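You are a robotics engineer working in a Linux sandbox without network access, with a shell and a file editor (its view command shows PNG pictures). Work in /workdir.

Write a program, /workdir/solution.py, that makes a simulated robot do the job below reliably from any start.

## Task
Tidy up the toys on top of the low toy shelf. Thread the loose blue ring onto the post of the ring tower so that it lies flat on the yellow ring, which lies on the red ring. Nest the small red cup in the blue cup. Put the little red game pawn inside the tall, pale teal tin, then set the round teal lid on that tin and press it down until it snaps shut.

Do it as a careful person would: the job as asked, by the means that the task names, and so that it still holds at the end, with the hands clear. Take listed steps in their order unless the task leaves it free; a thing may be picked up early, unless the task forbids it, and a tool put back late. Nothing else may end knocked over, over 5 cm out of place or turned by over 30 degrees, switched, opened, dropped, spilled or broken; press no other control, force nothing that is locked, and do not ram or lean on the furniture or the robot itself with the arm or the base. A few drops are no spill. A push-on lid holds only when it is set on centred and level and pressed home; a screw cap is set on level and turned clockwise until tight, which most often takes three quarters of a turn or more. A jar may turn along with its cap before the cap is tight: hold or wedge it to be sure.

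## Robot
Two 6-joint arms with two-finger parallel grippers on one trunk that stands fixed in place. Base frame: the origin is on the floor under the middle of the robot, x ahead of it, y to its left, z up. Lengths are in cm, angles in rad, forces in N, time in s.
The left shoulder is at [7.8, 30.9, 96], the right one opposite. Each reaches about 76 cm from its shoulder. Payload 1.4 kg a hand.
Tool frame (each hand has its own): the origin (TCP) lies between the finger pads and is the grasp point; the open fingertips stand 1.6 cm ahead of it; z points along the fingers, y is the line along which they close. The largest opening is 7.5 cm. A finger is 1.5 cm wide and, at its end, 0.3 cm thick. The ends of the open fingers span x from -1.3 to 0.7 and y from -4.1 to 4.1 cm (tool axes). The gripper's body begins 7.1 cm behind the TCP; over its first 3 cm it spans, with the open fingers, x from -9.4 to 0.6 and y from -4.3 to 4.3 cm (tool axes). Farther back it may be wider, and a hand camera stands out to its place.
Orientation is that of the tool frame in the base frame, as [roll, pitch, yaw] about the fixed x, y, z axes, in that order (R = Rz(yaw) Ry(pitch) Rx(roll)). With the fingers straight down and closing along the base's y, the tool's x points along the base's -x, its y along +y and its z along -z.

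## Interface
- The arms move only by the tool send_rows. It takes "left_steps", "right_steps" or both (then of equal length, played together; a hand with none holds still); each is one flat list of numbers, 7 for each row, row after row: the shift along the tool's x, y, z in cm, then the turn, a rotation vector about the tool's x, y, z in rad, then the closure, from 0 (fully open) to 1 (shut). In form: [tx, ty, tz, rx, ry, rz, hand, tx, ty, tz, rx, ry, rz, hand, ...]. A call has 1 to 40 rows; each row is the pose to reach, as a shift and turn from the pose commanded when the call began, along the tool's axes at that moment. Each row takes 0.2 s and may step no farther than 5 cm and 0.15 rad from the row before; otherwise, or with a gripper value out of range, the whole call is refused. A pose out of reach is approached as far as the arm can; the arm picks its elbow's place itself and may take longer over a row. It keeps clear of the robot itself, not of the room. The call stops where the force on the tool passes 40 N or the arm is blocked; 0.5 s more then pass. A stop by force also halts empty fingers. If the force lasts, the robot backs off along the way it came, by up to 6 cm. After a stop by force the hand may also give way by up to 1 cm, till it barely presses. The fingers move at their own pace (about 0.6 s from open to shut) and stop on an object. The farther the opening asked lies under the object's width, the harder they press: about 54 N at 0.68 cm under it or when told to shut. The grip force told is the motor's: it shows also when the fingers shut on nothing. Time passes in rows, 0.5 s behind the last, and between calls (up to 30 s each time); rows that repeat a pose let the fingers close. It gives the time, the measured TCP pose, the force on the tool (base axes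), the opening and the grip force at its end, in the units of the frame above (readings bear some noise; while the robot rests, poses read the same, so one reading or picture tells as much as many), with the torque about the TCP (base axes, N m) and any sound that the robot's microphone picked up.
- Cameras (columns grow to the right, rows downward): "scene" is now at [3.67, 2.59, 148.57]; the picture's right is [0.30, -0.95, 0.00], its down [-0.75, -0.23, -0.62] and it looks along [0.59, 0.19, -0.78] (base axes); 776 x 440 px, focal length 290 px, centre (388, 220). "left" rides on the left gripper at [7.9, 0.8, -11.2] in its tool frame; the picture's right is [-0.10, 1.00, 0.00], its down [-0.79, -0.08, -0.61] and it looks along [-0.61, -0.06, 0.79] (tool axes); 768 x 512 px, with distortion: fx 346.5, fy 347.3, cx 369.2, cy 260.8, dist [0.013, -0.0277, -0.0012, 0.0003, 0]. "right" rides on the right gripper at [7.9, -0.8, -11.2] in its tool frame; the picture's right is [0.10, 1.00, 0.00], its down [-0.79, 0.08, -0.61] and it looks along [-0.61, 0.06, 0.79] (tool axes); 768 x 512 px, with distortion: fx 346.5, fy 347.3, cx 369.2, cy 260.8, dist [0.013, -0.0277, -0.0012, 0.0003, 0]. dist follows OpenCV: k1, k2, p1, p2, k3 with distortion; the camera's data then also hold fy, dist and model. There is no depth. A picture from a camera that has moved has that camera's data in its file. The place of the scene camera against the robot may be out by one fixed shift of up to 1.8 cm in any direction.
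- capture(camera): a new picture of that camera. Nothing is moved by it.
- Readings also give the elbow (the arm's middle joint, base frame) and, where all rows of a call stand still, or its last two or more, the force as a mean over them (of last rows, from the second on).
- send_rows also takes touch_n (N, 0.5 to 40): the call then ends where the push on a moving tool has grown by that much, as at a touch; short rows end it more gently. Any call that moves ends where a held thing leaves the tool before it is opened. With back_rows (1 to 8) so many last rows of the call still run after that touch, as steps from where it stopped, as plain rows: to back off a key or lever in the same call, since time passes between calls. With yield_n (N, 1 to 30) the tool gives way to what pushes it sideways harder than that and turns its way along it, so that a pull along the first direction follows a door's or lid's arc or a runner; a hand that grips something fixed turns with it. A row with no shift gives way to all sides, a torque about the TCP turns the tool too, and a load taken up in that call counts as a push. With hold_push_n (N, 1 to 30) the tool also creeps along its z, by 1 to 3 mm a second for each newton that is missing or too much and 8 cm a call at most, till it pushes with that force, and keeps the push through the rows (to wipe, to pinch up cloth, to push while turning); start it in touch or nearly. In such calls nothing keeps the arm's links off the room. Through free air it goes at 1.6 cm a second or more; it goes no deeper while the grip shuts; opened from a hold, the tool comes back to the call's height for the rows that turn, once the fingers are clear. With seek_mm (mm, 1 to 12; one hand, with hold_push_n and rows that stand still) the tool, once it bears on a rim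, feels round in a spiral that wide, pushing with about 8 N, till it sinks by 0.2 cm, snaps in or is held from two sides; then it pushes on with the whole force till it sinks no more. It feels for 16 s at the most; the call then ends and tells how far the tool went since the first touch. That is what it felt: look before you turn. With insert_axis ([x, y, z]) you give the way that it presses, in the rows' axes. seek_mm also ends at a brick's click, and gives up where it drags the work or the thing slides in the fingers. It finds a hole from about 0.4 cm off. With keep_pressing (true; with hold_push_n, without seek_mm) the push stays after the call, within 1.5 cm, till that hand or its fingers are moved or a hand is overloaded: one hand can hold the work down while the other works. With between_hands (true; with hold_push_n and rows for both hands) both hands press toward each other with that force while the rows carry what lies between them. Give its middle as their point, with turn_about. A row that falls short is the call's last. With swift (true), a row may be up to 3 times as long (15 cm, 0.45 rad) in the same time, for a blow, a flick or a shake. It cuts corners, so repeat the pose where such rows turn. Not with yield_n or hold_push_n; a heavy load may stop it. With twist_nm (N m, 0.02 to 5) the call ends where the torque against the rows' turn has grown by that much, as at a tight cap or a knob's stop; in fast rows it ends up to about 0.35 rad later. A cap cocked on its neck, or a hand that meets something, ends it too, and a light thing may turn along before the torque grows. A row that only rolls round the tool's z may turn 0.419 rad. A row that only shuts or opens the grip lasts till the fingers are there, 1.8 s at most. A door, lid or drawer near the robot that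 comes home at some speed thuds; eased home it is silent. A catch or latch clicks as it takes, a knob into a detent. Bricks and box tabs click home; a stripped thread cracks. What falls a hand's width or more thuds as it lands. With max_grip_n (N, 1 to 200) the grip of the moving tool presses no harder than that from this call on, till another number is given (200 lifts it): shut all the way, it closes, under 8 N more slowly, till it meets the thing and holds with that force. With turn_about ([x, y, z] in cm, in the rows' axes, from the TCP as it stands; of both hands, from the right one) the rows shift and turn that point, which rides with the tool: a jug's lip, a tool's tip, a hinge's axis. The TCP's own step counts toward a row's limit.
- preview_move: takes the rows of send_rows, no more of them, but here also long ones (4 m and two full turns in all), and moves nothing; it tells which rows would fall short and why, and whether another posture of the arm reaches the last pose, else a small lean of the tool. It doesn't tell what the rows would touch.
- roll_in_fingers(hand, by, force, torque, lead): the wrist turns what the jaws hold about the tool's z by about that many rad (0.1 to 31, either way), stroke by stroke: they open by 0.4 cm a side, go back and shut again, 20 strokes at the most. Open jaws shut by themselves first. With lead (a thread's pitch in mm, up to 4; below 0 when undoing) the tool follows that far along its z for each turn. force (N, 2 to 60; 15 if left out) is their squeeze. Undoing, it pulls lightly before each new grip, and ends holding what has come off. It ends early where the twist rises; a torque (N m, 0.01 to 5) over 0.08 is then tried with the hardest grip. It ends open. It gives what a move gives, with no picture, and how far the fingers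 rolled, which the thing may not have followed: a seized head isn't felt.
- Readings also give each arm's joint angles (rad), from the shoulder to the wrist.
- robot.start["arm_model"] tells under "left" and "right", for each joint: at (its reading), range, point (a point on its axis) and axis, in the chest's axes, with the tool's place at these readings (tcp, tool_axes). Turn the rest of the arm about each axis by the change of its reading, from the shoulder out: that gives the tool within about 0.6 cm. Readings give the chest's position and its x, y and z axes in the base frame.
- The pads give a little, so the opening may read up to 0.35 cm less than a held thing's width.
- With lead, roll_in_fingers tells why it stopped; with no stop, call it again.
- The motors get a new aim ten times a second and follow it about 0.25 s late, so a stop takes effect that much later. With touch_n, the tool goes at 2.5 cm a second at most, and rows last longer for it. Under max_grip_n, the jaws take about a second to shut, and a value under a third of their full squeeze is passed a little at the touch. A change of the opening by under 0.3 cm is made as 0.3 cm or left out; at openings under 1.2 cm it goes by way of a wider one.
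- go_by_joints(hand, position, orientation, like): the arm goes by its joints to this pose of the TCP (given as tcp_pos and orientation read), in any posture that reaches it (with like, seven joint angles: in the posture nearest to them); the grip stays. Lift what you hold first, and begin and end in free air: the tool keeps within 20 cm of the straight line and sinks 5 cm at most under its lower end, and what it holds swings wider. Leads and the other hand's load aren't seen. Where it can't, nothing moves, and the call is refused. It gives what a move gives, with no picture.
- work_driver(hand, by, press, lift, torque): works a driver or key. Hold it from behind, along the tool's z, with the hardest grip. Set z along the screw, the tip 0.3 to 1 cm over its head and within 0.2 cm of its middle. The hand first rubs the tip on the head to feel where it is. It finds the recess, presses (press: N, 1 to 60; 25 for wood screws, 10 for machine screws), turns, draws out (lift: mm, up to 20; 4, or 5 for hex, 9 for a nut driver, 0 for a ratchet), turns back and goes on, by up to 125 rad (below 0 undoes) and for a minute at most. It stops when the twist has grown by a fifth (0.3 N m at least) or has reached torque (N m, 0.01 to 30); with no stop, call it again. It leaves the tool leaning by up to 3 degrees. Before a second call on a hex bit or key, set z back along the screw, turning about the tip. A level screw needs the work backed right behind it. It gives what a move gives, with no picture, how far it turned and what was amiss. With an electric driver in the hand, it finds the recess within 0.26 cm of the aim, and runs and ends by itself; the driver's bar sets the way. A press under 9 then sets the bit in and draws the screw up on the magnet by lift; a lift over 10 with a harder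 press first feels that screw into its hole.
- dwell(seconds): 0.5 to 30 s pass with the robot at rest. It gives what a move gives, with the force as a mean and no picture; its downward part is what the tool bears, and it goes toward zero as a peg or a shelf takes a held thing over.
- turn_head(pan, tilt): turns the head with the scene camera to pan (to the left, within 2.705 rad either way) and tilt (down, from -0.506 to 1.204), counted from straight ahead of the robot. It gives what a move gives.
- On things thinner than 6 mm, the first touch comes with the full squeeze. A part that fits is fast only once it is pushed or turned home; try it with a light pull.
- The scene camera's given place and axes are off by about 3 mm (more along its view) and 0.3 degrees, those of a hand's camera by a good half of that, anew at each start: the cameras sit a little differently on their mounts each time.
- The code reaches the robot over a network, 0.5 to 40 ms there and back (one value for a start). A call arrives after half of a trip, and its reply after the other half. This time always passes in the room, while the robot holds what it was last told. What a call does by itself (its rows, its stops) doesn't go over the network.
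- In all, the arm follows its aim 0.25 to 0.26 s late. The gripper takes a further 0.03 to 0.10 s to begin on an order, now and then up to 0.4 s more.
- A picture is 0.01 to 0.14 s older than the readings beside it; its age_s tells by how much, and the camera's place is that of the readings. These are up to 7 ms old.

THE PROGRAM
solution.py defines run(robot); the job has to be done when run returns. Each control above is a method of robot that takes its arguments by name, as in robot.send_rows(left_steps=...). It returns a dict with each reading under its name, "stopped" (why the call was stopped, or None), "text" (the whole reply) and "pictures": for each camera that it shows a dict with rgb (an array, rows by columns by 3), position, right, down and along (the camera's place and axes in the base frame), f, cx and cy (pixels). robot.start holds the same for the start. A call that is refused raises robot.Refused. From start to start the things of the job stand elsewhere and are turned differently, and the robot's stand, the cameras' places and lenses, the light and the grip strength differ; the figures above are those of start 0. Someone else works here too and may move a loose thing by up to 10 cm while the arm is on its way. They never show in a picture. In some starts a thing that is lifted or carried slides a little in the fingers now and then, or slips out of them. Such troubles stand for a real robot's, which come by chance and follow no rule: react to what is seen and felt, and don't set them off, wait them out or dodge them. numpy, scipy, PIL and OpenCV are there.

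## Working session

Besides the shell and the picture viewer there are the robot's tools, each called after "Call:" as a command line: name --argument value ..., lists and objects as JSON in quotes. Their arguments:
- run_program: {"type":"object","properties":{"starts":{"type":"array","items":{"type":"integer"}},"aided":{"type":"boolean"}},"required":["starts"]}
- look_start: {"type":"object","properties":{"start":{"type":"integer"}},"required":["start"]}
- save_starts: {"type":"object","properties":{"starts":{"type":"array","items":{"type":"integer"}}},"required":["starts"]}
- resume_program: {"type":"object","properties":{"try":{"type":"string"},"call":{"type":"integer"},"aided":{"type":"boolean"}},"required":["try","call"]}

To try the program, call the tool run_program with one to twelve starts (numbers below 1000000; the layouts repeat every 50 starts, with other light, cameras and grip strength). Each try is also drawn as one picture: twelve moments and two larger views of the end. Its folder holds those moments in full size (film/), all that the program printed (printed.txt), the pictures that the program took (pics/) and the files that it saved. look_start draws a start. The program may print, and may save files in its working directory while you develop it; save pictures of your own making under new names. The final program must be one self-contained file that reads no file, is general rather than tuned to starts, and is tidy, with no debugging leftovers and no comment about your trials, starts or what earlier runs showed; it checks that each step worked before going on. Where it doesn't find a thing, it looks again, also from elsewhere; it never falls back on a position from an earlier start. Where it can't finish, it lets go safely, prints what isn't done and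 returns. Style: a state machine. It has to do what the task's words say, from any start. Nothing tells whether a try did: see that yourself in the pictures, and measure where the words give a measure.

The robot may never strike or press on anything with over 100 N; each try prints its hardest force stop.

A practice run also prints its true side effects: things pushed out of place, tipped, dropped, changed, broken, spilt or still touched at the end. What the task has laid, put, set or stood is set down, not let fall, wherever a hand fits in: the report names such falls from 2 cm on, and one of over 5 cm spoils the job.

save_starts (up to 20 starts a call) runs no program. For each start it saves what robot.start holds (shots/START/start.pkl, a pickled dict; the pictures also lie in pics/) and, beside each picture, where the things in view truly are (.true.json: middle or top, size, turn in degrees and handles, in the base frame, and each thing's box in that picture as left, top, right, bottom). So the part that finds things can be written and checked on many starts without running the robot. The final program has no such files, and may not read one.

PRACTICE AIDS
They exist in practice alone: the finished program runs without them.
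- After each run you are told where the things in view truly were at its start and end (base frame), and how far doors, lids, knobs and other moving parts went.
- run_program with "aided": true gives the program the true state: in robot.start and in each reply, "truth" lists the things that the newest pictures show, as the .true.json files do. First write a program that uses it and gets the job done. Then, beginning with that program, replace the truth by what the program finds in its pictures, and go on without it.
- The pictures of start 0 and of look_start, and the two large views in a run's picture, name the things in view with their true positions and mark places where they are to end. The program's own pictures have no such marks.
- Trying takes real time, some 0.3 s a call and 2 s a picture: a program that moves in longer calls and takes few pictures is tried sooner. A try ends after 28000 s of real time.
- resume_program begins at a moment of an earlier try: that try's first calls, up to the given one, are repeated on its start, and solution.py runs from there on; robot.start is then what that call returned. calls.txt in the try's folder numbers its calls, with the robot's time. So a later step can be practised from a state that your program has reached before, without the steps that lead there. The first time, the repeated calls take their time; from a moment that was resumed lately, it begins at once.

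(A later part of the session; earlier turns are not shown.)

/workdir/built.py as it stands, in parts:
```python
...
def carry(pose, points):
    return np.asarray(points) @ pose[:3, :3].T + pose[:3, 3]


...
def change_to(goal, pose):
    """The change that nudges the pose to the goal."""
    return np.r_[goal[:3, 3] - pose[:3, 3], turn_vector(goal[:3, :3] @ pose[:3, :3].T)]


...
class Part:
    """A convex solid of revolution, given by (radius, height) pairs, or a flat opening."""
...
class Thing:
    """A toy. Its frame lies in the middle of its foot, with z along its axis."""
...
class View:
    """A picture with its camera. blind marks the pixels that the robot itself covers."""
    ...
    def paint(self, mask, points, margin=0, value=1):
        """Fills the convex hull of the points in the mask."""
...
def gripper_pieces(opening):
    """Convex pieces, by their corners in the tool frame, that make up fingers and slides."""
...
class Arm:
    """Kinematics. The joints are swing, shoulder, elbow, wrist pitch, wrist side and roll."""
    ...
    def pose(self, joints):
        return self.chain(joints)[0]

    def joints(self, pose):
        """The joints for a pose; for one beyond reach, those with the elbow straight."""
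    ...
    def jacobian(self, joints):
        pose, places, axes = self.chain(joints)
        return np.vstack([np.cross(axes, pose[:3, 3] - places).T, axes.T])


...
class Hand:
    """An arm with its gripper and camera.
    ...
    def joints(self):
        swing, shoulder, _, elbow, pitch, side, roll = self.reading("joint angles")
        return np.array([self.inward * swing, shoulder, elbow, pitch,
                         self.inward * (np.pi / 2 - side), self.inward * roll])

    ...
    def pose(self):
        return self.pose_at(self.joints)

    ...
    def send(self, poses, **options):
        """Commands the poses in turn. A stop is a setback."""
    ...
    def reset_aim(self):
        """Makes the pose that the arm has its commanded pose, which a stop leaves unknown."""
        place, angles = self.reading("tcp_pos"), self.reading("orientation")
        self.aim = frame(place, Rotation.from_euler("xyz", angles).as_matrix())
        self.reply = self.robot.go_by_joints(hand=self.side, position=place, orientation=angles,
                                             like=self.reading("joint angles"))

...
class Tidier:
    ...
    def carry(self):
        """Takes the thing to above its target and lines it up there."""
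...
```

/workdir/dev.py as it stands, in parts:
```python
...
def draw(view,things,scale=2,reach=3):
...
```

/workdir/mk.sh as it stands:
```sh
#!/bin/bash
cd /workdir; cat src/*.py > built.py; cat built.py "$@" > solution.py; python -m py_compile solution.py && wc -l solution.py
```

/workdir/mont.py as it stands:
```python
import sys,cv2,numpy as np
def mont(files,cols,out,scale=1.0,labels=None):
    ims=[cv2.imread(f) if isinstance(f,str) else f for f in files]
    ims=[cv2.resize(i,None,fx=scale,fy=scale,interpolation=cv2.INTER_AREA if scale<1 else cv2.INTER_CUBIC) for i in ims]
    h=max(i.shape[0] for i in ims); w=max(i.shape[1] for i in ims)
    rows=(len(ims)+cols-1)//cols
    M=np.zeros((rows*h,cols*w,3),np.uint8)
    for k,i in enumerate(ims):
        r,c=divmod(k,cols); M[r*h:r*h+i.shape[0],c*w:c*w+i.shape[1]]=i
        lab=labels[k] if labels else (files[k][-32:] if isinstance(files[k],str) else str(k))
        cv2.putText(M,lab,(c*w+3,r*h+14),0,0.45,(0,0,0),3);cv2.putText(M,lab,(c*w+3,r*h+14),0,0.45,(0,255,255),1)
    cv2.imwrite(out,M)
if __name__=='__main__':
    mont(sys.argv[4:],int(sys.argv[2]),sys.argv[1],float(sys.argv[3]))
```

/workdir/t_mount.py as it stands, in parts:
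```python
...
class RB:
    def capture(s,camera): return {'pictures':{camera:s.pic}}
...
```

```bash
cd /workdir; wc -l src/*; cut -c1-190 runs/008_start8/log.txt
```

```text
   77 src/a_base.py
   83 src/b_shapes.py
  244 src/c_vision.py
  103 src/d_shelf.py
  114 src/e_hand_shape.py
  186 src/f_hand.py
  207 src/g_plan.py
  271 src/h_tidier.py
 1285 total
   3.3     swing left [ 22.2   21.15 104.11] miss [ 0.02 -0.02 -0.03] w 7.5
   7.2     swing left [ 21.22  40.38 104.02] miss [-0.   -0.01 -0.12] w 7.5
  10.3     swing right [ 22.49 -21.92 104.24] miss [-0.07 -0.03  0.1 ] w 7.5
  14.2     swing right [ 21.28 -40.4  103.69] miss [ 0.07 -0.01 -0.47] w 7.5
  15.4   head {'plant': [49.4, 56.5, 70.0], 'ring': [39.8, 22.9, 70.0], 'tower': [51.5, 22.8, 70.0], 'pawn': [39.1, -25.3, 70.0], 'lid': [54.8, -22.2, 70.0], 'tin': [59.5, -3.6, 70.0], 'red 
  20.1     swing left [31.64 17.68 97.15] miss [-0.01  0.03 -0.06] w 7.5
  20.1   look 0 left d [0.46 0.17 0.15] [-1.   3.6 -0. ] ring:63/65 tower:107/130 pawn:33/36 lid:18/20 tin:83/114 red cup:28/34 blue cup:30/39
  25.4     swing left [ 21.78  40.61 104.34] miss [ 0.05 -0.05  0.14] w 7.5
  29.7     swing right [ 31.67 -17.67  97.4 ] miss [ 0.02 -0.02  0.19] w 7.5
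  29.7   look 1 right d [0.52 0.48 0.44] [ 4.5 -7.9  0.5] ring:49/51 tower:56/76 lid:61/65 tin:88/122 red cup:21/24 blue cup:54/55
  35.0     swing right [ 21.48 -40.53 104.29] miss [-0.12 -0.02  0.14] w 7.5
  35.0 SURVEY -> State.CHOOSE
  35.0 CHOOSE -> State.REACH
  35.0   plan ring left tilt 34 head -13 merit 7.3
  36.1     fingers (7.5,) 7.5 0.1
  40.1     swing left [33.75 23.78 90.26] miss [ 0.05 -0.08  0.11] w 7.5
  42.0     swing left [37.26 23.43 78.78] miss [0.14 0.44 0.1 ] w 7.5
  42.0   look 2 left d [-0.1   0.1   0.03] [ 0.2 -0.1  0. ] ring:112/119 tower:123/139 lid:43/70 tin:21/29 red cup:9/10 blue cup:4/6
  42.0        rel [-11.85  -0.02  -0.  ] lean [-0. -0.] grip [ 2.62 -0.63  8.86] true [-11.6   0.    0.    0. ]
  44.3     slide miss [ 0.04 -0.    0.02] [ 0.3 -0.2  0.1] F [-2.2, 1.2, 2.8] w 7.5
  44.3   look 3 left d [-0.04  0.02 -0.06] [-0.1  0.1  0.1] ring:121/130 tower:77/103 lid:27/65 tin:11/13
  44.3        rel [-11.94  -0.03  -0.01] lean [-0. -0.] grip [ 1.22 -0.07  4.36] true [-11.6   0.    0.    0. ]
  46.1     slide miss [ 0.03 -0.32 -0.04] [-0.4 -0.  -0.4] F [-2.3, 0.6, 2.5] w 7.5
  47.2     slide miss [-0.2  -0.16 -0.16] [-0.5  0.2 -0.3] F [1.5, -1.0, -0.2] w 7.5
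  48.4     slide miss [-0.15 -0.21 -0.12] [-0.3  0.7 -0.3] F [-2.1, 0.3, -1.6] w 7.5
  49.5     slide miss [-0.04 -0.07 -0.08] [0.1 0.3 0.1] F [2.6, 0.3, -3.0] w 7.5
  49.5   look 4 left d [ 0.06  0.07 -0.  ] [-0.1  0.1 -0.1] ring:122/131 tower:52/63 lid:28/63 tin:2/4
  49.5        rel [-11.84  -0.03  -0.01] lean [ 0. -0.] grip [0.5  0.01 1.9 ] true [-11.6   0.    0.    0. ]
  49.5 REACH -> State.GRASP
  51.1     fingers (0, 25) 6.31 21.4
  53.1     slide miss [-0.02  0.03  0.01] [-0.  -0.3 -0.1] F [2.7, 0.1, -3.4] w 6.31
  53.1   look 5 left d [-0.01 -0.02  0.09] [ 0.1 -0.   0.1] tower:52/65 lid:35/67 tin:18/26 red cup:4/5 ring:104/108
  53.1        rel [-12.86   0.27   3.98] lean [ 0.1 -0.5] grip [0.46 0.   1.87] true [-12.5   0.3   3.9   0. ]
  53.1 GRASP -> State.CARRY
  54.9     swing left [36.54 23.32 81.57] miss [0.06 0.05 0.04] w 6.31
  57.9     swing left [48.4  23.04 89.24] miss [-0.39  0.12 -0.41] w 6.31
  57.9   look 6 left d [ 0.18 -0.25 -0.14] [ 0.1  0.2 -0.2] tower:122/142 lid:14/15 tin:116/170 red cup:43/67 ring:75/108
  57.9        rel [-2.18  0.31 17.29] lean [-0.3  0. ] grip [ 0.41 -0.03  1.89] true [-2.3  0.4 17.2  0. ]
  60.1     slide miss [0.22 0.1  0.3 ] [ 0.1 -0.6 -0. ] F [-4.2, 0.1, 0.1] w 6.31
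  61.2     slide miss [-0.18  0.28 -0.11] [ 0.2  0.5 -0. ] F [2.3, -0.7, 1.3] w 6.31
  62.4     slide miss [-0.16  0.06 -0.12] [-0.1  0.4 -0. ] F [-1.7, 1.3, -0.1] w 6.31
  63.5     slide miss [ 0.01 -0.04 -0.2 ] [-0.1  0.1 -0.1] F [1.1, 0.3, 0.7] w 6.31
  63.5   look 7 left d [ 0.    0.06 -0.03] [0. 0. 0.] tower:131/150 tin:106/162 red cup:49/77 ring:77/107
  63.5        rel [-0.05  0.06 13.28] lean [0.3 0.5] grip [ 0.42 -0.05  1.88] true [-0.1  0.1 13.2  1. ]
  63.5 CARRY -> State.LOWER
  63.5   stance Stance(merit=np.float64(3.5981183640473113), heading=np.float64(-0.16543368900235395), foot=array([ 0. , -0. ,  5.2]))
  63.5   look 8 left d [ 0.01 -0.01  0.  ] [ 0.  0. -0.] tower:130/150 tin:104/161 red cup:48/77 ring:76/107
  63.5        rel [-0.04  0.06 13.28] lean [0.2 0.4] grip [ 0.41 -0.05  1.89] true [-0.1  0.1 13.2  1. ]
  64.9     slide miss [0.19 0.07 0.11] [-0.  -0.2  0.1] F [-1.6, 0.2, 1.0] w 6.31
  66.0     slide miss [-0.03 -0.18 -0.08] [ 0.1  0.1 -0. ] F [1.7, 0.2, -0.9] w 6.31
  67.1     slide miss [-0.03 -0.16 -0.08] [ 0.2  0.1 -0. ] F [1.4, -0.8, -0.3] w 6.31
  68.3     slide miss [ 0.01 -0.06 -0.04] [-0.2  0.1  0. ] F [3.6, -2.1, -1.8] w 6.31
  68.3   look 9 left d [-0.   -0.03  0.01] [-0.  0. -0.] tower:128/152 tin:102/156 red cup:53/79 ring:78/107
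  68.3        rel [-0.01 -0.14 12.57] lean [0.4 0.3] grip [ 0.42 -0.05  1.88] true [-0.1 -0.1 12.5  1. ]
  69.5     slide miss [-0.11  0.18 -0.2 ] [0.  0.3 0.2] F [3.4, -0.1, -1.5] w 6.31
  70.6     slide miss [0.12 0.19 0.3 ] [-0.  -0.4 -0. ] F [-0.7, -0.5, -1.9] w 6.31
  71.8     slide miss [0.14 0.04 0.23] [-0.1 -0.4 -0.1] F [-3.3, 1.7, -0.5] w 6.31
  72.9     slide miss [ 0.1  -0.    0.01] [-0.  -0.   0.2] F [-4.4, 1.5, 0.2] w 6.31
  74.8     slide miss [-0.2   0.   -0.25] [0.2 0.5 0. ] F [1.7, 0.5, 0.9] w 6.31
  76.3     slide miss [-0.19 -0.01 -0.24] [ 0.2  0.6 -0. ] F [-1.6, 0.5, 1.2] w 6.31
  77.9     slide miss [-0.17  0.05 -0.06] [ 0.2  0.4 -0. ] F [0.1, -0.9, 1.7] w 6.31
  79.6     slide miss [-0.18 -0.02  0.12] [-0.1  0.3  0. ] F [-1.2, -0.6, 2.1] w 6.31
  79.6 LOWER -> State.RELEASE
  80.8     fingers (7.5,) 7.5 0.1
  82.5     slide miss [ 0.25  0.1  -0.  ] [-0.3 -0.2  0.1] F [-0.4, -0.9, -2.6] w 7.5
  84.8     slide miss [-0.    0.    0.02] [ 0.  -0.1  0.1] F [4.1, 0.1, -1.2] w 7.5
  84.8 RELEASE -> State.CHECK
  84.8   look 10 left d [ 0.04 -0.    0.11] [-0.  0.  0.] tower:113/136 tin:101/168 red cup:51/74 ring:104/112
  84.8        rel [-0.26  0.12  5.21] lean [ 0. -0.] grip [ 4.03 -0.16  9.05] true [-0.3  0.1  5.2  0. ]
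  84.8 CHECK -> State.SURVEY
  87.5     swing left [ 44.31  23.59 102.06] miss [-0.06  0.13 -0.09] w 7.5
  91.6     swing left [ 21.78  40.7  104.31] miss [-0.17 -0.18 -0.07] w 7.5
  92.6   head {'plant': [49.4, 56.5, 70.0], 'tower': [51.5, 22.3, 70.0], 'pawn': [39.3, -24.9, 70.0], 'lid': [54.7, -21.7, 70.0], 'tin': [59.2, -3.3, 70.0], 'red cup': [52.5, 8.0, 70.0], 'bl
  92.6 SURVEY -> State.CHOOSE
  92.6 CHOOSE -> State.REACH
  92.6   plan red cup left tilt 26 head -37 merit 7.4
  93.9     fingers (7.5,) 7.5 0.1
  99.5     swing left [47.94 11.69 99.26] miss [ 0.3  -0.2   0.33] w 7.5
 102.0     swing left [51.09  9.28 81.93] miss [ 0.21 -0.13  0.52] w 7.5
 102.0   look 11 left d [ 0.14  0.08 -0.19] [0.2 0.  0.2] tower:10/13 lid:47/53 tin:62/78 red cup:45/84 blue cup:38/50
 102.0        rel [11.42 22.33  0.02] lean [-0.  0.] grip [ 3.44 -0.41 11.39] true [11.2 22.4  0.   0. ]
 104.4     slide miss [-0.34  0.23 -0.3 ] [0.6 0.7 0.2] F [-4.6, 2.7, 0.9] w 7.5
 105.6     slide miss [ 0.08 -0.09  0.04] [ 0.2 -0.2 -0.1] F [-1.2, 0.9, -1.8] w 7.5
 105.6   look 12 left d [-0.03 -0.12 -0.11] [-0.  -0.   0.2] tower:4/13 lid:37/39 tin:27/29 red cup:64/98 blue cup:24/38
 105.6        rel [11.37 22.14  0.02] lean [-0.  0.] grip [2.21 0.05 6.6 ] true [11.2 22.4  0.   0. ]
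 107.2     slide miss [-0.16 -0.01 -0.01] [-0.2  0.1 -0. ] F [-5.4, 1.2, 1.3] w 7.5
 108.3     slide miss [-0.03  0.1   0.01] [0.1 0.2 0.1] F [-5.7, 2.4, 1.7] w 7.5
 108.3   look 13 left d [ 0.03 -0.01  0.05] [0.1 0.1 0. ] tower:6/10 lid:30/32 tin:14/16 red cup:58/100 blue cup:12/28
 108.3        rel [11.54 22.3   0.02] lean [-0.  0.] grip [ 1.43 -0.03  4.41] true [11.2 22.4  0.   0. ]
 108.3 REACH -> State.GRASP
 111.4     fingers (0, 15) 4.88 15.2
 113.3     slide miss [-0.15  0.09 -0.64] [0.4 0.6 0. ] F [4.3, -1.8, -1.7] w 4.88
 113.3   look 14 left d [-0.03  0.03  0.01] [ 0.   0.1 -0.1] tower:6/16 lid:48/57 tin:22/26 blue cup:25/42 red cup:71/74
 113.3        rel [10.76 22.76  3.37] lean [-0.2 -0. ] grip [1.41 0.01 4.34] true [10.6 22.9  3.2  0. ]
 113.3 GRASP -> State.CARRY
 117.8     swing left [ 39.87 -12.49  84.6 ] miss [-0.1  -0.01 -0.3 ] w 4.81
 117.8   look 15 left d [-0.01  0.24 -0.16] [0.1 0.1 0. ] pawn:35/41 lid:35/37 tin:79/109 blue cup:63/69 red cup:72/73
 117.8        rel [-1.1   1.66  9.83] lean [0.9 1. ] grip [ 1.29 -0.01  4.48] true [-1.1  1.7  9.8  2. ]
 120.0     slide miss [ 0.26 -0.21  0.29] [-0.6 -0.3 -0.1] F [-3.7, 4.5, 0.2] w 4.81
 121.1     slide miss [-0.43  0.46 -0.72] [ 1.1  0.7 -0.2] F [1.9, -1.3, 0.5] w 4.81
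 122.5     slide miss [-0.21  0.32 -0.24] [0.9 0.4 0.3] F [-1.1, 1.7, -2.1] w 4.81
 123.6     slide miss [ 0.13 -0.04  0.26] [ 0.  -0.5  0.1] F [-1.2, 1.2, -2.6] w 4.81
 123.6   look 16 left d [-0.03 -0.06 -0.05] [-0.  0. -0.] pawn:38/45 lid:36/40 tin:36/54 blue cup:67/76 red cup:72/75
 123.6        rel [ 0.09 -0.08  5.95] lean [-0.2 -1. ] grip [ 1.34 -0.01  4.41] true [ 0.1 -0.2  5.8  2. ]
 124.8     slide miss [ 0.07 -0.52  0.51] [-0.7 -0.5 -0.3] F [3.7, -5.5, -0.6] w 4.81
 125.9     slide miss [ 0.22 -0.21  0.47] [-0.5 -0.2  0. ] F [0.2, -1.2, -0.8] w 4.81
 127.1     slide miss [ 0.03  0.09 -0.19] [ 0.  -0.   0.3] F [3.3, -3.4, -0.8] w 4.81
 127.1 CARRY -> State.LOWER
 127.1   stance Stance(merit=np.float64(3.75), heading=np.float64(-0.8994057080349936), foot=array([ 0.  , -0.  ,  1.69]))
 127.1   look 17 left d [ 0.03  0.05 -0.01] [ 0.1 -0.  -0. ] pawn:37/44 lid:34/38 tin:36/55 blue cup:60/74 red cup:72/74
 127.1        rel [0.09 0.21 5.51] lean [-0.1 -0.6] grip [ 1.36 -0.    4.39] true [0.1 0.1 5.4 1. ]
 128.3     slide miss [-0.14  0.27 -0.29] [0.3 0.  0. ] F [0.3, -1.9, 1.4] w 4.81
 129.4     slide miss [-0.35  0.38 -0.57] [ 0.6  0.7 -0.1] F [-5.2, 5.7, 1.1] w 4.81
 130.8     slide miss [ 0.29 -0.29  0.19] [-0.2  0.1  0.3] F [4.2, -5.4, 0.5] w 4.81
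 131.9     slide miss [ 0.09 -0.12  0.24] [-0.1 -0.   0.2] F [4.7, -5.6, -0.5] w 4.81
 131.9   look 18 left d [-0.  0. -0.] [ 0.  0. -0.] pawn:40/45 lid:38/42 tin:29/47 blue cup:60/74 red cup:71/74
 131.9        rel [ 0.06 -0.11  5.05] lean [0.5 0.2] grip [ 1.37 -0.01  4.37] true [ 0.1 -0.2  4.9  1. ]
 133.1     slide miss [ 0.12 -0.03  0.17] [ 0.  -0.  -0.1] F [5.3, -6.1, 0.2] w 4.81
 134.3     slide miss [0.03 0.1  0.02] [-0.  -0.1 -0.1] F [6.7, -7.8, -0.9] w 4.81
 135.4     slide miss [-0.24  0.24 -0.8 ] [ 0.7  0.3 -0.2] F [-0.8, 3.1, 1.9] w 4.81
 136.7     slide miss [-0.25  0.17 -0.43] [ 0.5  0.3 -0. ] F [-0.2, 1.9, -0.5] w 4.81
 138.3     slide miss [0.05 0.08 0.09] [-0.2 -0.1  0.2] F [-3.3, 4.3, 0.9] w 4.81
 139.8     slide miss [0.02 0.06 0.19] [0.  0.1 0.1] F [-3.8, 6.2, 0.5] w 4.81
 139.8 LOWER -> State.RELEASE
 141.3     fingers (6.3,) 6.31 0.1
 143.3     slide miss [ 0.07 -0.13 -0.31] [-0.3 -0.1 -0. ] F [0.7, 0.7, -2.7] w 6.31
 145.6     slide miss [-0.02  0.09  0.27] [0.1 0.1 0. ] F [0.9, -1.9, -1.1] w 6.31
 145.6 RELEASE -> State.CHECK
 145.6   look 19 left d [0.03 0.05 0.02] [-0.  -0.  -0.1] pawn:40/43 lid:62/67 tin:60/87 blue cup:57/78 red cup:26/36
 145.6        rel [-0.03 -0.37  0.5 ] lean [-0. -0.] grip [ 4.63 -0.36 13.98] true [0.  0.  0.9 0. ]
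 145.6 CHECK -> State.SURVEY
 153.4     swing left [ 22.39  41.19 104.23] miss [0.16 0.1  0.27] w 6.31
 154.5   head {'plant': [49.4, 56.5, 70.0], 'tower': [51.4, 22.5, 70.0], 'pawn': [39.4, -24.9, 70.0], 'lid': [54.6, -21.6, 70.0], 'tin': [59.0, -3.4, 70.0], 'blue cup': [41.3, -14.4, 70.0]}
 154.5 SURVEY -> State.CHOOSE
 154.5 CHOOSE -> State.REACH
 154.5   plan pawn right tilt 34 head 9 merit 4.2
 157.5     fingers (3.8,) 3.7 0.0
 161.8     swing right [ 36.59 -25.45  80.96] miss [-0.17  0.02 -0.01] w 3.7
 161.8   look 20 right d [ 0.18  0.06 -0.13] [-0.   0.6 -0. ] tower:63/87 pawn:55/58 lid:42/50 tin:46/64 blue cup:59/109
 161.8        rel [-19.69 -21.46  -0.01] lean [0. 0.] grip [ 3.71  0.05 10.52] true [-19.8 -21.5   0.    0. ]
 164.1     slide miss [-0.    0.09 -0.01] [-0.   0.3  0.4] F [-2.1, -0.9, 1.8] w 3.7
 164.1   look 21 right d [ 0.   -0.03 -0.01] [0.1 0.1 0.1] tower:48/66 pawn:63/67 lid:29/39 tin:22/42 blue cup:63/101
 164.1        rel [-19.72 -21.39  -0.01] lean [0. 0.] grip [ 2.44 -0.1   6.31] true [-19.8 -21.5   0.    0. ]
 165.9     slide miss [0.33 0.13 0.16] [ 0.4 -0.8  0.1] F [-1.3, -0.4, 2.4] w 3.7
 167.0     slide miss [ 0.04 -0.01 -0.07] [-0.   0.3 -0.2] F [-1.0, 0.2, 1.6] w 3.7
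 167.0   look 22 right d [-0.04 -0.02 -0.06] [-0.  0.  0.] tower:29/40 pawn:67/73 lid:17/44 tin:23/32 blue cup:67/105
 167.0        rel [-19.74 -21.41  -0.01] lean [0. 0.] grip [1.67 0.   3.82] true [-19.8 -21.5   0.    0. ]
 167.0 REACH -> State.GRASP
 169.7     fingers (0, 20) 1.31 15.9
 171.6     slide miss [-0.06 -0.12 -0.37] [-0.   0.6 -0.1] F [2.1, 1.1, -2.3] w 1.31
 171.6   look 23 right d [-0.03  0.07  0.03] [-0.1 -0.1  0.1] tower:40/55 lid:25/28 tin:35/64 blue cup:61/103 pawn:51/53
 171.6        rel [-20.79 -21.59   3.55] lean [ 1.9 -0.1] grip [1.68 0.04 3.78] true [-20.8 -21.7   3.6   0. ]
 171.6 GRASP -> State.CARRY
 173.5     swing right [ 35.99 -25.46  83.39] miss [-0.06  0.08  0.01] w 1.31
 178.6     swing right [56.15 -3.72 92.66] miss [ 0.04 -0.09 -0.03] w 1.29
 178.6   look 24 right d [ 0.09 -0.08 -0.77] [-0.1 -0.3  0. ] tower:2/3 tin:108/136 pawn:51/55
 178.6        rel [-2.26 -0.47 17.77] lean [-0.9 -0.1] grip [1.78 0.03 3.76] true [-2.3 -0.4 17.8  1. ]
 180.9     slide miss [-0.01 -0.25  0.18] [-0.2 -0.3 -0.5] F [-1.7, -1.0, -0.3] w 1.29
 182.0     slide miss [-0.   -0.09  0.07] [-0.2 -0.1 -0.2] F [-5.5, -3.7, -0.8] w 1.29
 182.0   look 25 right d [-0.05 -0.02 -0.12] [-0.1  0.1 -0. ] tin:115/148 pawn:44/51
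 182.0        rel [-0.26 -0.25 14.31] lean [1.9 1.8] grip [ 1.87 -0.02  3.63] true [-0.2 -0.2 14.3  2. ]
 183.2     slide miss [-0.51 -0.04 -1.06] [-0.5  1.4  0.3] F [0.8, 1.7, -1.4] w 1.29
 184.6     slide miss [0.45 0.34 1.25] [ 1.1 -1.4  0.1] F [-1.9, -0.4, -2.0] w 1.29
 185.9     slide miss [ 0.35  0.15 -0.12] [ 0.1 -0.4 -0.1] F [-3.8, -0.9, -0.1] w 1.29
 187.0     slide miss [-0.19 -0.14 -0.8 ] [-0.6  0.8  0. ] F [1.7, 2.0, -2.0] w 1.29
 187.0 CARRY -> State.LOWER
 187.0   stance Stance(merit=np.float64(0.5770758853779241), heading=np.float64(0.024121273425987855), foot=array([0.  , 0.  , 6.64]))
 187.0   look 26 right d [ 0.03  0.03 -0.06] [-0.  -0.1 -0. ] tin:112/150 pawn:47/54
 187.0        rel [-0.21 -0.07 13.42] lean [ 3.2 -0.2] grip [1.91 0.02 3.61] true [-0.2 -0.1 13.5  0. ]
 188.4     slide miss [ 0.18 -0.3   0.08] [ 0.4  0.1 -0.3] F [2.4, 0.5, -0.1] w 1.29
 189.6     slide miss [-0.09  0.09  0.21] [-0.2 -0.   0.1] F [-4.7, -3.4, 0.1] w 1.29
 190.7     slide miss [-0.04  0.09  0.18] [-0.2 -0.   0.2] F [-5.2, -3.3, -0.6] w 1.29
 190.7   look 27 right d [ 0.03 -0.02  0.06] [ 0.1 -0.  -0. ] tin:110/145 pawn:47/53
 190.7        rel [ 0.05  0.04 13.63] lean [0.4 0.2] grip [1.92 0.01 3.61] true [ 0.   0.1 13.6  3. ]
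 192.7     slide miss [ 0.07 -0.04  0.34] [ 0.  -0.3 -0.1] F [0.9, -0.1, 1.6] w 1.29
 194.4     slide miss [ 0.09 -0.03  0.43] [ 0.1 -0.5 -0.1] F [-0.6, -0.2, 1.5] w 1.29
 196.2     slide miss [ 0.04 -0.05  0.28] [ 0.1 -0.5 -0.1] F [0.4, 0.3, 1.9] w 1.29
 197.9     slide miss [-0.04  0.03  0.32] [ 0.2 -0.5 -0. ] F [-3.5, -1.8, 1.0] w 1.29
 197.9 LOWER -> State.RELEASE
 199.1     fingers (2.5999999999999996,) 2.6 0.0
 202.0     slide miss [-0.12 -0.11 -0.16] [-0.3  0.4 -0.1] F [-2.8, -2.7, -2.5] w 2.6
 204.3     slide miss [ 0.07 -0.28 -0.33] [-0.1  0.3 -0.2] F [0.4, -1.1, -2.3] w 2.6
 204.3 RELEASE -> State.CHECK
 204.3   look 28 right d [-0.04  0.02  0.06] [-0.1 -0.1 -0. ] tin:98/128
 204.3 CHECK -> State.SURVEY
 210.3     swing right [ 21.61 -40.87 104.31] miss [-0.1   0.13  0.21] w 2.6
 211.3   head {'plant': [49.4, 56.5, 70.0], 'tower': [51.5, 22.7, 70.0], 'lid': [54.6, -21.7, 70.0], 'tin': [59.2, -3.3, 70.0], 'blue cup': [41.3, -14.5, 70.0]}
 211.3 SURVEY -> State.CHOOSE
 211.3 CHOOSE -> State.REACH
 211.3   plan lid right tilt 38 head 10 merit 5.9
 212.7     fingers (4.859999999999999,) 4.9 0.0
 217.8     swing right [ 51.98 -22.14  79.88] miss [0.18 0.18 0.16] w 4.9
 217.8   look 29 right d [-0.03  0.    0.07] [0.3 0.2 0.1] lid:75/78 tin:45/90 blue cup:5/13
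 217.8        rel [ -4.44 -18.08   0.  ] lean [-0.1  0. ] grip [ 4.04 -0.05  9.48] true [ -4.7 -18.2   0.    0. ]
 220.1     slide miss [-0.19 -0.08  0.03] [ 0.1  0.2 -0. ] F [-3.4, -1.7, 1.2] w 4.9
 221.2     slide miss [ 0.01  0.02 -0.04] [ 0.   0.1 -0. ] F [-3.1, -0.7, 2.7] w 4.9
 221.2   look 30 right d [ 0.02 -0.02  0.11] [ 0.1 -0.  -0. ] lid:98/108 tin:37/81 blue cup:0/3
 221.2        rel [ -4.46 -18.11   0.01] lean [-0.1 -0. ] grip [2.33 0.01 5.14] true [ -4.7 -18.2   0.    0. ]
 223.0     slide miss [ 0.12 -0.06  0.08] [ 0.  -0.2 -0.2] F [-2.7, -0.7, 3.3] w 4.9
 223.0   look 31 right d [-0.01  0.   -0.12] [0. 0. 0.] lid:81/104 tin:35/78
 223.0        rel [ -4.51 -18.09   0.02] lean [-0.1 -0. ] grip [1.45 0.07 2.69] true [ -4.7 -18.2   0.    0. ]
 223.0 REACH -> State.GRASP
 224.8     fingers (0, 45) 2.41 44.8
 226.7     slide miss [-0.55 -0.1  -0.8 ] [-0.2  1.   0. ] F [2.5, -0.3, -2.3] w 2.41
 226.7   look 32 right d [0.01 0.03 0.07] [ 0.   0.  -0.1] tin:41/91 blue cup:3/5 lid:79/94
 226.7        rel [ -6.03 -18.43   3.05] lean [ 0.4 -0.3] grip [1.62 0.03 2.66] true [ -6.2 -18.5   2.9   1. ]
 226.7 GRASP -> State.CARRY
 229.2     swing right [ 52.36 -21.89  86.91] miss [-0.28  0.1  -0.21] w 2.41
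 232.5     swing right [56.29 -4.16 91.59] miss [ 0.01  0.   -0.01] w 2.41
 232.5   look 33 right d [-0.07 -0.17 -0.19] [-0.2 -0.2  0. ] tower:43/66 tin:64/81 lid:66/94
 232.5        rel [-2.45 -0.87 18.24] lean [-0.5  0.2] grip [1.6  0.03 2.76] true [-2.6 -0.8 18.1  1. ]
 234.7     slide miss [-0.03  0.13  0.03] [ 0.1 -0.2 -0.3] F [-6.1, -1.9, 0.1] w 2.41
 234.7   look 34 right d [0.   0.03 0.03] [ 0.  0. -0.] tower:16/17 tin:58/75 lid:59/92
 234.7        rel [ 0.07  0.26 14.34] lean [-0.6 -0.3] grip [1.56 0.04 2.81] true [-0.2  0.2 14.2  1. ]
 235.9     slide miss [ 0.08 -0.04 -0.02] [ 0.1 -0.2 -0.1] F [-4.2, -1.9, -0.9] w 2.41
 235.9 CARRY -> State.LOWER
 235.9   stance Stance(merit=np.float64(2.49766917148599), heading=np.float64(0.2542322220921962), foot=array([ 0. ,  0. , 12.8]))
 235.9   look 35 right d [-0.04  0.02  0.03] [-0.  0.  0.] tower:16/19 tin:59/75 lid:60/92
 235.9        rel [-0.05  0.02 14.32] lean [-0.1 -0.1] grip [1.57 0.04 2.8 ] true [-0.2  0.  14.   2. ]
 237.4     slide miss [-0.08  0.01 -0.22] [-0.   0.2 -0.2] F [-6.1, -3.2, 0.5] w 2.41
 237.4   look 36 right d [ 0.02 -0.    0.01] [-0.  0.  0.] tower:11/13 tin:35/65 lid:40/82
 237.4        rel [ 0.02  0.06 13.18] lean [0.2 0.4] grip [1.56 0.05 2.81] true [-0.2  0.  12.8  2. ]
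 237.4 LOWER -> State.PRESS
 237.4 PRESS -> State.DONE
```

View /workdir/runs/008_start8/film.png

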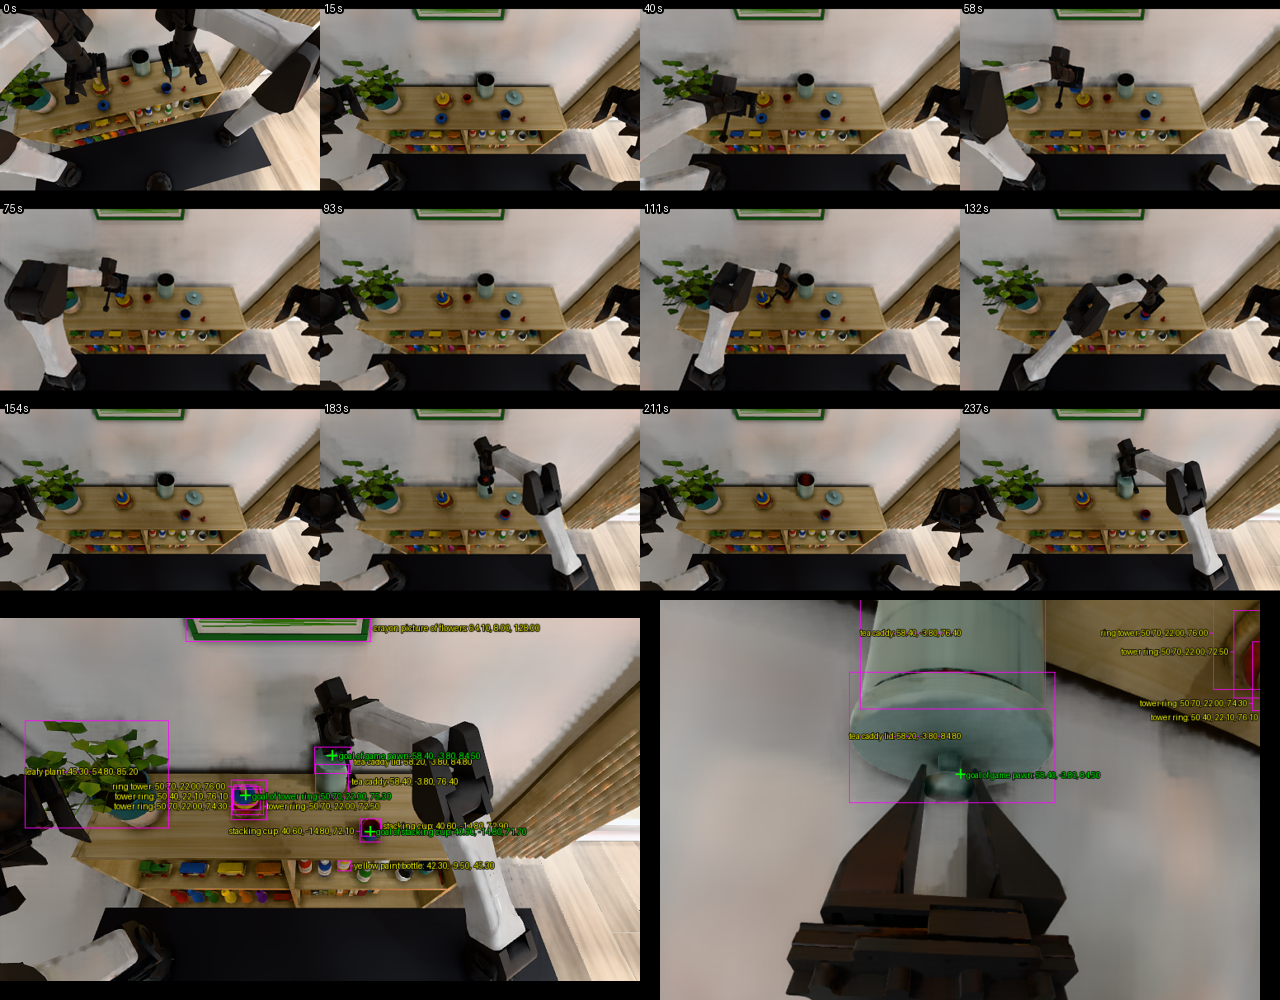

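```bash
cd /workdir; cat > ov.py <<'E'
from dev import *
import sys
def load(run,i):
    d=pickle.load(open(glob.glob(f'runs/{run}*/data.pkl')[0],'rb'))[i]
    pic=dict(d['pic']); pic['rgb']=cv2.imdecode(pic['rgb'],1); v=View(pic); v.pose=d['cam']; v.image=v.image*d['gain']
    things=[Thing(n,p,[Part(*x) for x in parts]) for n,p,parts in d['things']]
    for p in gripper_pieces(d['opening']): v.paint(v.blind,carry(d['tool'],p),6)
    return d,v,things
if __name__=='__main__':
    ims=[]
    for i in map(int,sys.argv[2:]):
        d,v,things=load(sys.argv[1],i); im=draw(v,things,scale=1); ims.append(im[:400,60:700].copy())
    mont(ims,2 if len(ims)<5 else 3,'v/ov.png',1.2 if len(ims)<5 else 0.95,labels=sys.argv[2:])
E
python ov.py 008_start8 13 22 31 34 25 7
```

```text
(no output)
```

View /workdir/v/ov.png

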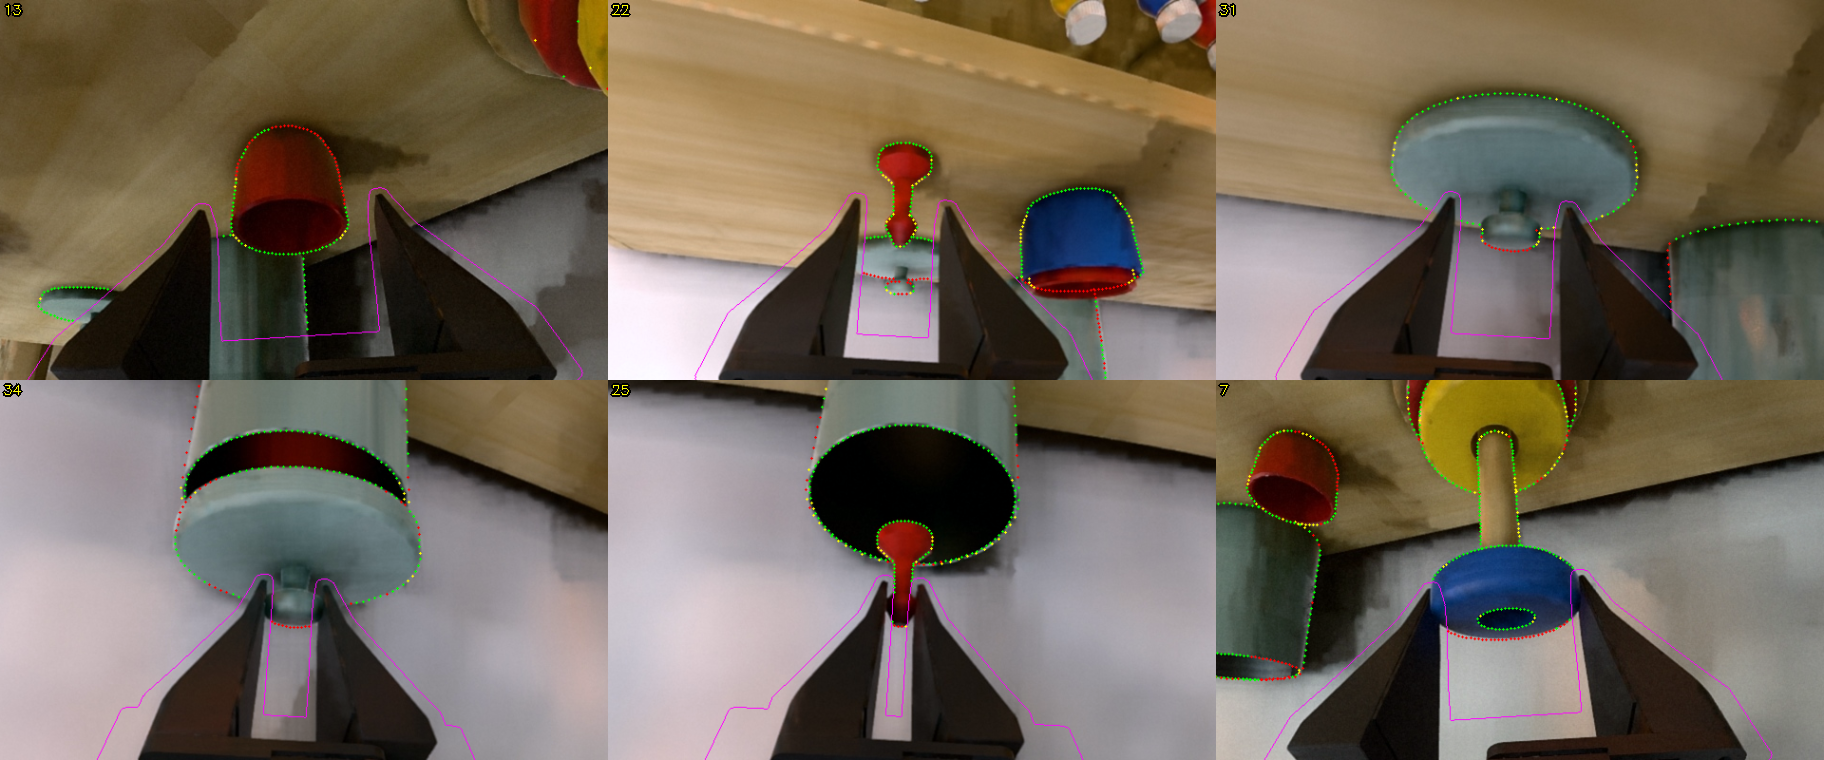

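```bash
cd /workdir; tail -5 runs/008_start8/calls.txt; cat > e5.py <<'E'

def run(robot):
    import pickle
    np.set_printoptions(precision=2,suppress=True,linewidth=200)
    print([k for k in robot.start])
    h=Hand.__new__(Hand); h.robot=robot; h.side='right'; h.inward=1; h.reply=robot.dwell(seconds=0.5); h.opening=0
    h.arm=Arm.__new__(Arm); h.arm.base=np.array([6,-30,96.01]); h.reset_aim()
    K=np.array([80,80,80,20,10,10.]); q0=h.joints; J=h.arm.jacobian(q0); log=[]
    for F in (3,6,10,14,18,22,26,30,15,0):
        aim=q0+J[:3].T@[0,0,-F]/100/K
        a0=h.arm.joints(h.aim)
        try: h.send([h.arm.pose(a) for a in np.linspace(a0,aim,4)[1:]]+[h.arm.pose(aim)]*2)
        except Setback as e: print(e); break
        r=h.reply; Jq=h.arm.jacobian(h.joints); tau=Jq[:3].T@r['right_ft_force']/100+Jq[3:].T@r['right_wrist_torque']
        print(F,'d',change_to(h.arm.pose(h.joints),h.arm.pose(q0))[:3],np.degrees(change_to(h.arm.pose(h.joints),h.arm.pose(q0))[3:]),'F',r['right_ft_force'],'lag',(aim-h.joints)*1000,'tau',tau,{k:v for k,v in r.items() if 'sound' in k})
        if F in (3,14,30,0):
            c=robot.capture(camera='right'); print([(t['centre'],t['tilt'],t['foot_top_z']) for t in c['truth'] if 'caddy' in t['name'] and 'centre' in t])
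    print(r['text'][-400:])
E
./mk.sh e5.py
```

```text
153 234.8 s capture
154 235.9 s send_rows
155 236.0 s capture
156 237.4 s send_rows
157 237.4 s capture
1303 solution.py
```

Call:
resume_program --try "008_start8" --call 157 --aided true

```text
start 8: the program ran to its end; ended at 251 s after 12 calls; force stops 0; side effects: tea caddy lid is still touched; picture: runs/009_start8/film.png
truly, at the start (base frame, cm): tower ring middle [39.1, 22.0, 70.9], turned -60.0 degrees; tower ring middle [50.7, 22.0, 74.3], turned 180.0 degrees; stacking cup middle [51.8, 7.6, 72.0], turned 157.0 degrees; stacking cup top [40.6, -14.8, 70.5], turned 38.0 degrees; game pawn middle [38.6, -25.3, 72.1], turned 27.0 degrees; tea caddy middle [58.4, -3.8, 76.4], turned -102.0 degrees; stacking cup middle [40.6, -14.8, 72.1], turned 38.0 degrees; tower ring middle [50.7, 22.0, 72.5], turned 180.0 degrees; ring tower middle [50.7, 22.0, 76.0], turned 180.0 degrees; tea caddy lid middle [53.7, -22.0, 71.7], turned 180.0 degrees
truly, at the end (base frame, cm): tower ring middle [50.4, 22.1, 76.1], turned -55.0 degrees; tower ring middle [50.7, 22.0, 74.3], turned 180.0 degrees; stacking cup middle [40.6, -14.8, 72.9], turned 139.0 degrees; stacking cup top [40.6, -14.8, 70.5], turned 38.0 degrees; game pawn middle [58.6, -3.7, 72.5], turned 20.0 degrees; tea caddy middle [58.6, -3.7, 76.4], turned -102.0 degrees; tea caddy lid middle [58.6, -3.7, 84.5], turned -175.0 degrees; stacking cup middle [40.6, -14.8, 72.1], turned 38.0 degrees; tower ring middle [50.7, 22.0, 72.5], turned 180.0 degrees; ring tower middle [50.7, 22.0, 76.0], turned 180.0 degrees; leafy plant middle [45.3, 54.8, 85.2], turned 180.0 degrees; crayon picture of flowers middle [64.1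, 8.0, 128.0], turned -90.0 degrees; yellow paint bottle middle [42.3, -9.5, 45.3], turned -91.0 degrees
['stopped', 'text', 't', 'left_tcp_pos', 'left_orientation', 'left_ft_force', 'left_wrist_torque', 'left_gripper_width', 'left_grasp_force', 'left_joint angles', 'left_elbow', 'right_tcp_pos', 'right_orientation', 'right_ft_force', 'right_wrist_torque', 'right_gripper_width', 'right_grasp_force', 'right_joint angles', 'right_elbow', 'chest position', 'chest axes', 'head pan, tilt', 'taken', 'truth', 'pictures', 'arm_model']
3 d [ 0.19  0.06 -0.18] [ 0.18 -0.55 -0.06] F [3.8, 2.2, 3.6] lag [ 0.   21.03  1.91 35.03  5.22  0.02] tau [ 0.26 -2.59 -2.47 -1.44  0.07  0.  ] {}
[([58.3, -3.8, 76.4], 0, [70.0, 82.9]), ([58.4, -3.8, 84.7], 1, [82.9, 86.5])]
6 d [ 0.09  0.15 -0.26] [ 0.11 -0.28 -0.04] F [-3.0, -2.1, 5.2] lag [-2.   38.07 20.81 42.06  8.44 -1.96] tau [-0.3  -2.74 -1.06  0.13 -0.14 -0.06] {}
10 d [ 0.12  0.06 -0.41] [ 0.03 -0.05  0.  ] F [-0.8, 0.6, 9.2] lag [ 0.   61.11 43.02 56.76 10.74  0.07] tau [ 0.57 -5.42 -3.35 -1.06  0.11  0.05] {}
14 d [ 0.01  0.01 -0.57] [-0.05  0.1   0.  ] F [-0.5, 0.6, 14.1] lag [ 0.   91.16 51.23 79.46 15.03  0.09] tau [ 0.44 -8.18 -5.08 -1.56  0.05  0.11] {}
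[([58.3, -3.8, 76.4], 0, [70.0, 82.9]), ([58.4, -3.7, 84.5], 1, [82.8, 86.3])]
18 d [-0.15  0.06 -0.63] [-0.07  0.27  0.02] F [-5.6, -2.0, 17.8] lag [ -2.   122.21  61.44  99.17  19.33  -1.88] tau [ 0.47 -9.69 -4.94 -0.68  0.03  0.02] {}
22 d [-0.21  0.02 -0.72] [-0.16  0.31  0.11] F [-2.8, -0.8, 22.1] lag [ -2.   152.25  71.65 121.87  23.63   0.15] tau [  0.35 -12.33  -7.11  -1.68  -0.05   0.04] {}
the right arm was stopped: stopped in row 5 (right hand): the arm was blocked; the commanded pose is now the measured one
99, 21.73]
right_wrist_torque: [0.22, -0.21, 0.05]
right_gripper_width: 2.41
right_grasp_force: 45.5
right_joint angles: [0.48, 0.965, 0.0, 0.981, 0.63, 1.698, 0.192]
right_elbow: [27.0, -18.99, 111.0]
right joints allow a turn about the tool's z of: [1.92, -2.269]
chest position: [-0.05, -0.0, 96.01]
chest axes: [[1.0, 0.0, 0.0005], [0.0, 1.0, 0.0], [-0.0005, 0.0, 1.0]]
head pan, tilt: [0.0, 1.0]
```

```bash
cd /workdir; cat > e5.py <<'E'

def run(robot):
    import pickle
    np.set_printoptions(precision=2,suppress=True,linewidth=200)
    h=Hand.__new__(Hand); h.robot=robot; h.side='right'; h.inward=1; h.reply=robot.dwell(seconds=0.5); h.opening=0
    h.arm=Arm.__new__(Arm); h.arm.base=np.array([6,-30,96.01]); h.reset_aim()
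    K=np.array([80,80,80,20,10,10.]); q0=h.joints; J=h.arm.jacobian(q0); log=[]
    def show(c=None):
        c=robot.capture(camera='right'); print([(t['centre'],t['tilt'],t['foot_top_z'],{k:v for k,v in t.items() if k not in('centre','tilt','foot_top_z','name','size','yaw','handles')}) for t in c['truth'] if 'caddy' in t['name'] and 'centre' in t])
    keys=set(h.reply)
    for F in (3,6,9,12,15,18,21,10,0,-3,-6):
        aim=q0+J[:3].T@[0,0,-F]/100/K
        a0=h.arm.joints(h.aim)
        try: h.send([h.arm.pose(a) for a in np.linspace(a0,aim,4)[1:]]+[h.arm.pose(aim)]*2)
        except Setback as e: print(e); break
        r=h.reply
        print(F,change_to(h.arm.pose(h.joints),h.arm.pose(q0))[:3],change_to(h.aim,h.arm.pose(h.joints))[:3],r['right_ft_force'],{k:v for k,v in r.items() if k not in keys},[l for l in r['text'].split('\n') if not l.startswith(('left','right','chest','head','t:'))])
        if F in (0,-3,-6): show()
E
./mk.sh e5.py
```

```text
1303 solution.py
```

Call:
resume_program --try "008_start8" --call 157 --aided true

```text
start 8: the program ran to its end; ended at 256 s after 16 calls; force stops 0; side effects: tea caddy lid is still touched; picture: runs/010_start8/film.png
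truly, at the start (base frame, cm): tower ring middle [39.1, 22.0, 70.9], turned -60.0 degrees; tower ring middle [50.7, 22.0, 74.3], turned 180.0 degrees; stacking cup middle [51.8, 7.6, 72.0], turned 157.0 degrees; stacking cup top [40.6, -14.8, 70.5], turned 38.0 degrees; game pawn middle [38.6, -25.3, 72.1], turned 27.0 degrees; tea caddy middle [58.4, -3.8, 76.4], turned -102.0 degrees; stacking cup middle [40.6, -14.8, 72.1], turned 38.0 degrees; tower ring middle [50.7, 22.0, 72.5], turned 180.0 degrees; ring tower middle [50.7, 22.0, 76.0], turned 180.0 degrees; tea caddy lid middle [53.7, -22.0, 71.7], turned 180.0 degrees
truly, at the end (base frame, cm): tower ring middle [50.4, 22.1, 76.1], turned -55.0 degrees; tower ring middle [50.7, 22.0, 74.3], turned 180.0 degrees; stacking cup middle [40.6, -14.8, 72.9], turned 139.0 degrees; stacking cup top [40.6, -14.8, 70.5], turned 38.0 degrees; tea caddy middle [58.8, -3.6, 77.7], turned -102.0 degrees; tea caddy lid middle [58.7, -3.6, 85.8], turned -175.0 degrees; stacking cup middle [40.6, -14.8, 72.1], turned 38.0 degrees; tower ring middle [50.7, 22.0, 72.5], turned 180.0 degrees; ring tower middle [50.7, 22.0, 76.0], turned 180.0 degrees; leafy plant middle [45.3, 54.8, 85.2], turned 180.0 degrees; crayon picture of flowers middle [64.1, 8.0, 128.0], turned -90.0 degrees
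, 2.04, 3.29], "right joints allow a turn about the tool's z of": [1.92, -2.269]} []
6 [ 0.02  0.1  -0.34] [-1.69 -0.85 -3.09] [-3.6, -2.2, 3.8] {'left_mean force': [0.74, 0.1, 0.35], 'right_mean force': [-6.15, -3.08, 3.3], "right joints allow a turn about the tool's z of": [1.92, -2.269]} []
9 [-0.01  0.1  -0.39] [-2.58 -1.26 -4.68] [-4.6, -2.4, 6.1] {'left_mean force': [1.15, 0.4, 0.78], 'right_mean force': [-4.9, -2.94, 7.1], "right joints allow a turn about the tool's z of": [1.92, -2.269]} []
12 [-0.09  0.09 -0.58] [-3.46 -1.68 -6.07] [-6.1, -2.9, 9.7] {'left_mean force': [1.49, 0.18, 0.5], 'right_mean force': [-6.28, -3.2, 10.01], "right joints allow a turn about the tool's z of": [1.92, -2.269], 'heard': 'snap'} ['heard: snap']
15 [-0.18  0.04 -0.69] [-4.38 -2.1  -7.48] [-5.0, -2.4, 12.4] {'left_mean force': [0.93, 0.46, 0.4], 'right_mean force': [-5.66, -3.08, 13.16], "right joints allow a turn about the tool's z of": [1.92, -2.269]} []
18 [-0.17  0.08 -0.71] [-5.43 -2.62 -8.93] [-5.5, -2.0, 16.7] {'left_mean force': [0.82, -0.24, 0.56], 'right_mean force': [-4.69, -3.07, 16.74], "right joints allow a turn about the tool's z of": [1.92, -2.269]} []
21 [-0.14  0.06 -0.66] [ -6.55  -3.1  -10.39] [-4.9, -3.2, 19.4] {'left_mean force': [1.18, 0.02, 0.16], 'right_mean force': [-5.14, -2.54, 19.91], "right joints allow a turn about the tool's z of": [1.92, -2.269]} []
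10 [ 0.05  0.04 -0.49] [-2.95 -1.34 -5.11] [-7.7, -3.9, 7.3] {'left_mean force': [0.85, -0.13, 0.25], 'right_mean force': [-8.61, -4.48, 7.19], "right joints allow a turn about the tool's z of": [1.92, -2.269]} []
0 [ 0.09 -0.03 -0.17] [-0.09  0.03  0.17] [0.1, -0.2, -1.0] {'left_mean force': [0.93, 0.23, 0.35], 'right_mean force': [-1.84, -0.98, -1.47], "right joints allow a turn about the tool's z of": [1.92, -2.269]} []
[([58.2, -3.9, 76.5], 1, [70.0, 82.9], {}), ([58.3, -3.8, 84.6], 1, [82.8, 86.4], {})]
-3 [-0.09 -0.13 -0.12] [0.84 0.46 1.91] [-4.7, -2.0, -4.3] {'left_mean force': [0.76, -0.29, -0.05], 'right_mean force': [-5.75, -2.75, -3.35], "right joints allow a turn about the tool's z of": [1.92, -2.269]} []
[([57.9, -4.0, 76.6], 1, [70.0, 83.1], {}), ([58.1, -3.9, 84.7], 1, [82.8, 86.5], {})]
-6 [0.45 0.15 0.91] [1.01 0.49 2.72] [3.5, 2.9, -3.3] {'left_mean force': [0.9, 0.33, 0.63], 'right_mean force': [3.02, 1.61, -3.16], "right joints allow a turn about the tool's z of": [1.92, -2.269]} []
[([58.8, -3.6, 77.7], 1, [71.1, 84.2], {}), ([58.7, -3.6, 85.8], 1, [84.0, 87.6], {})]
```

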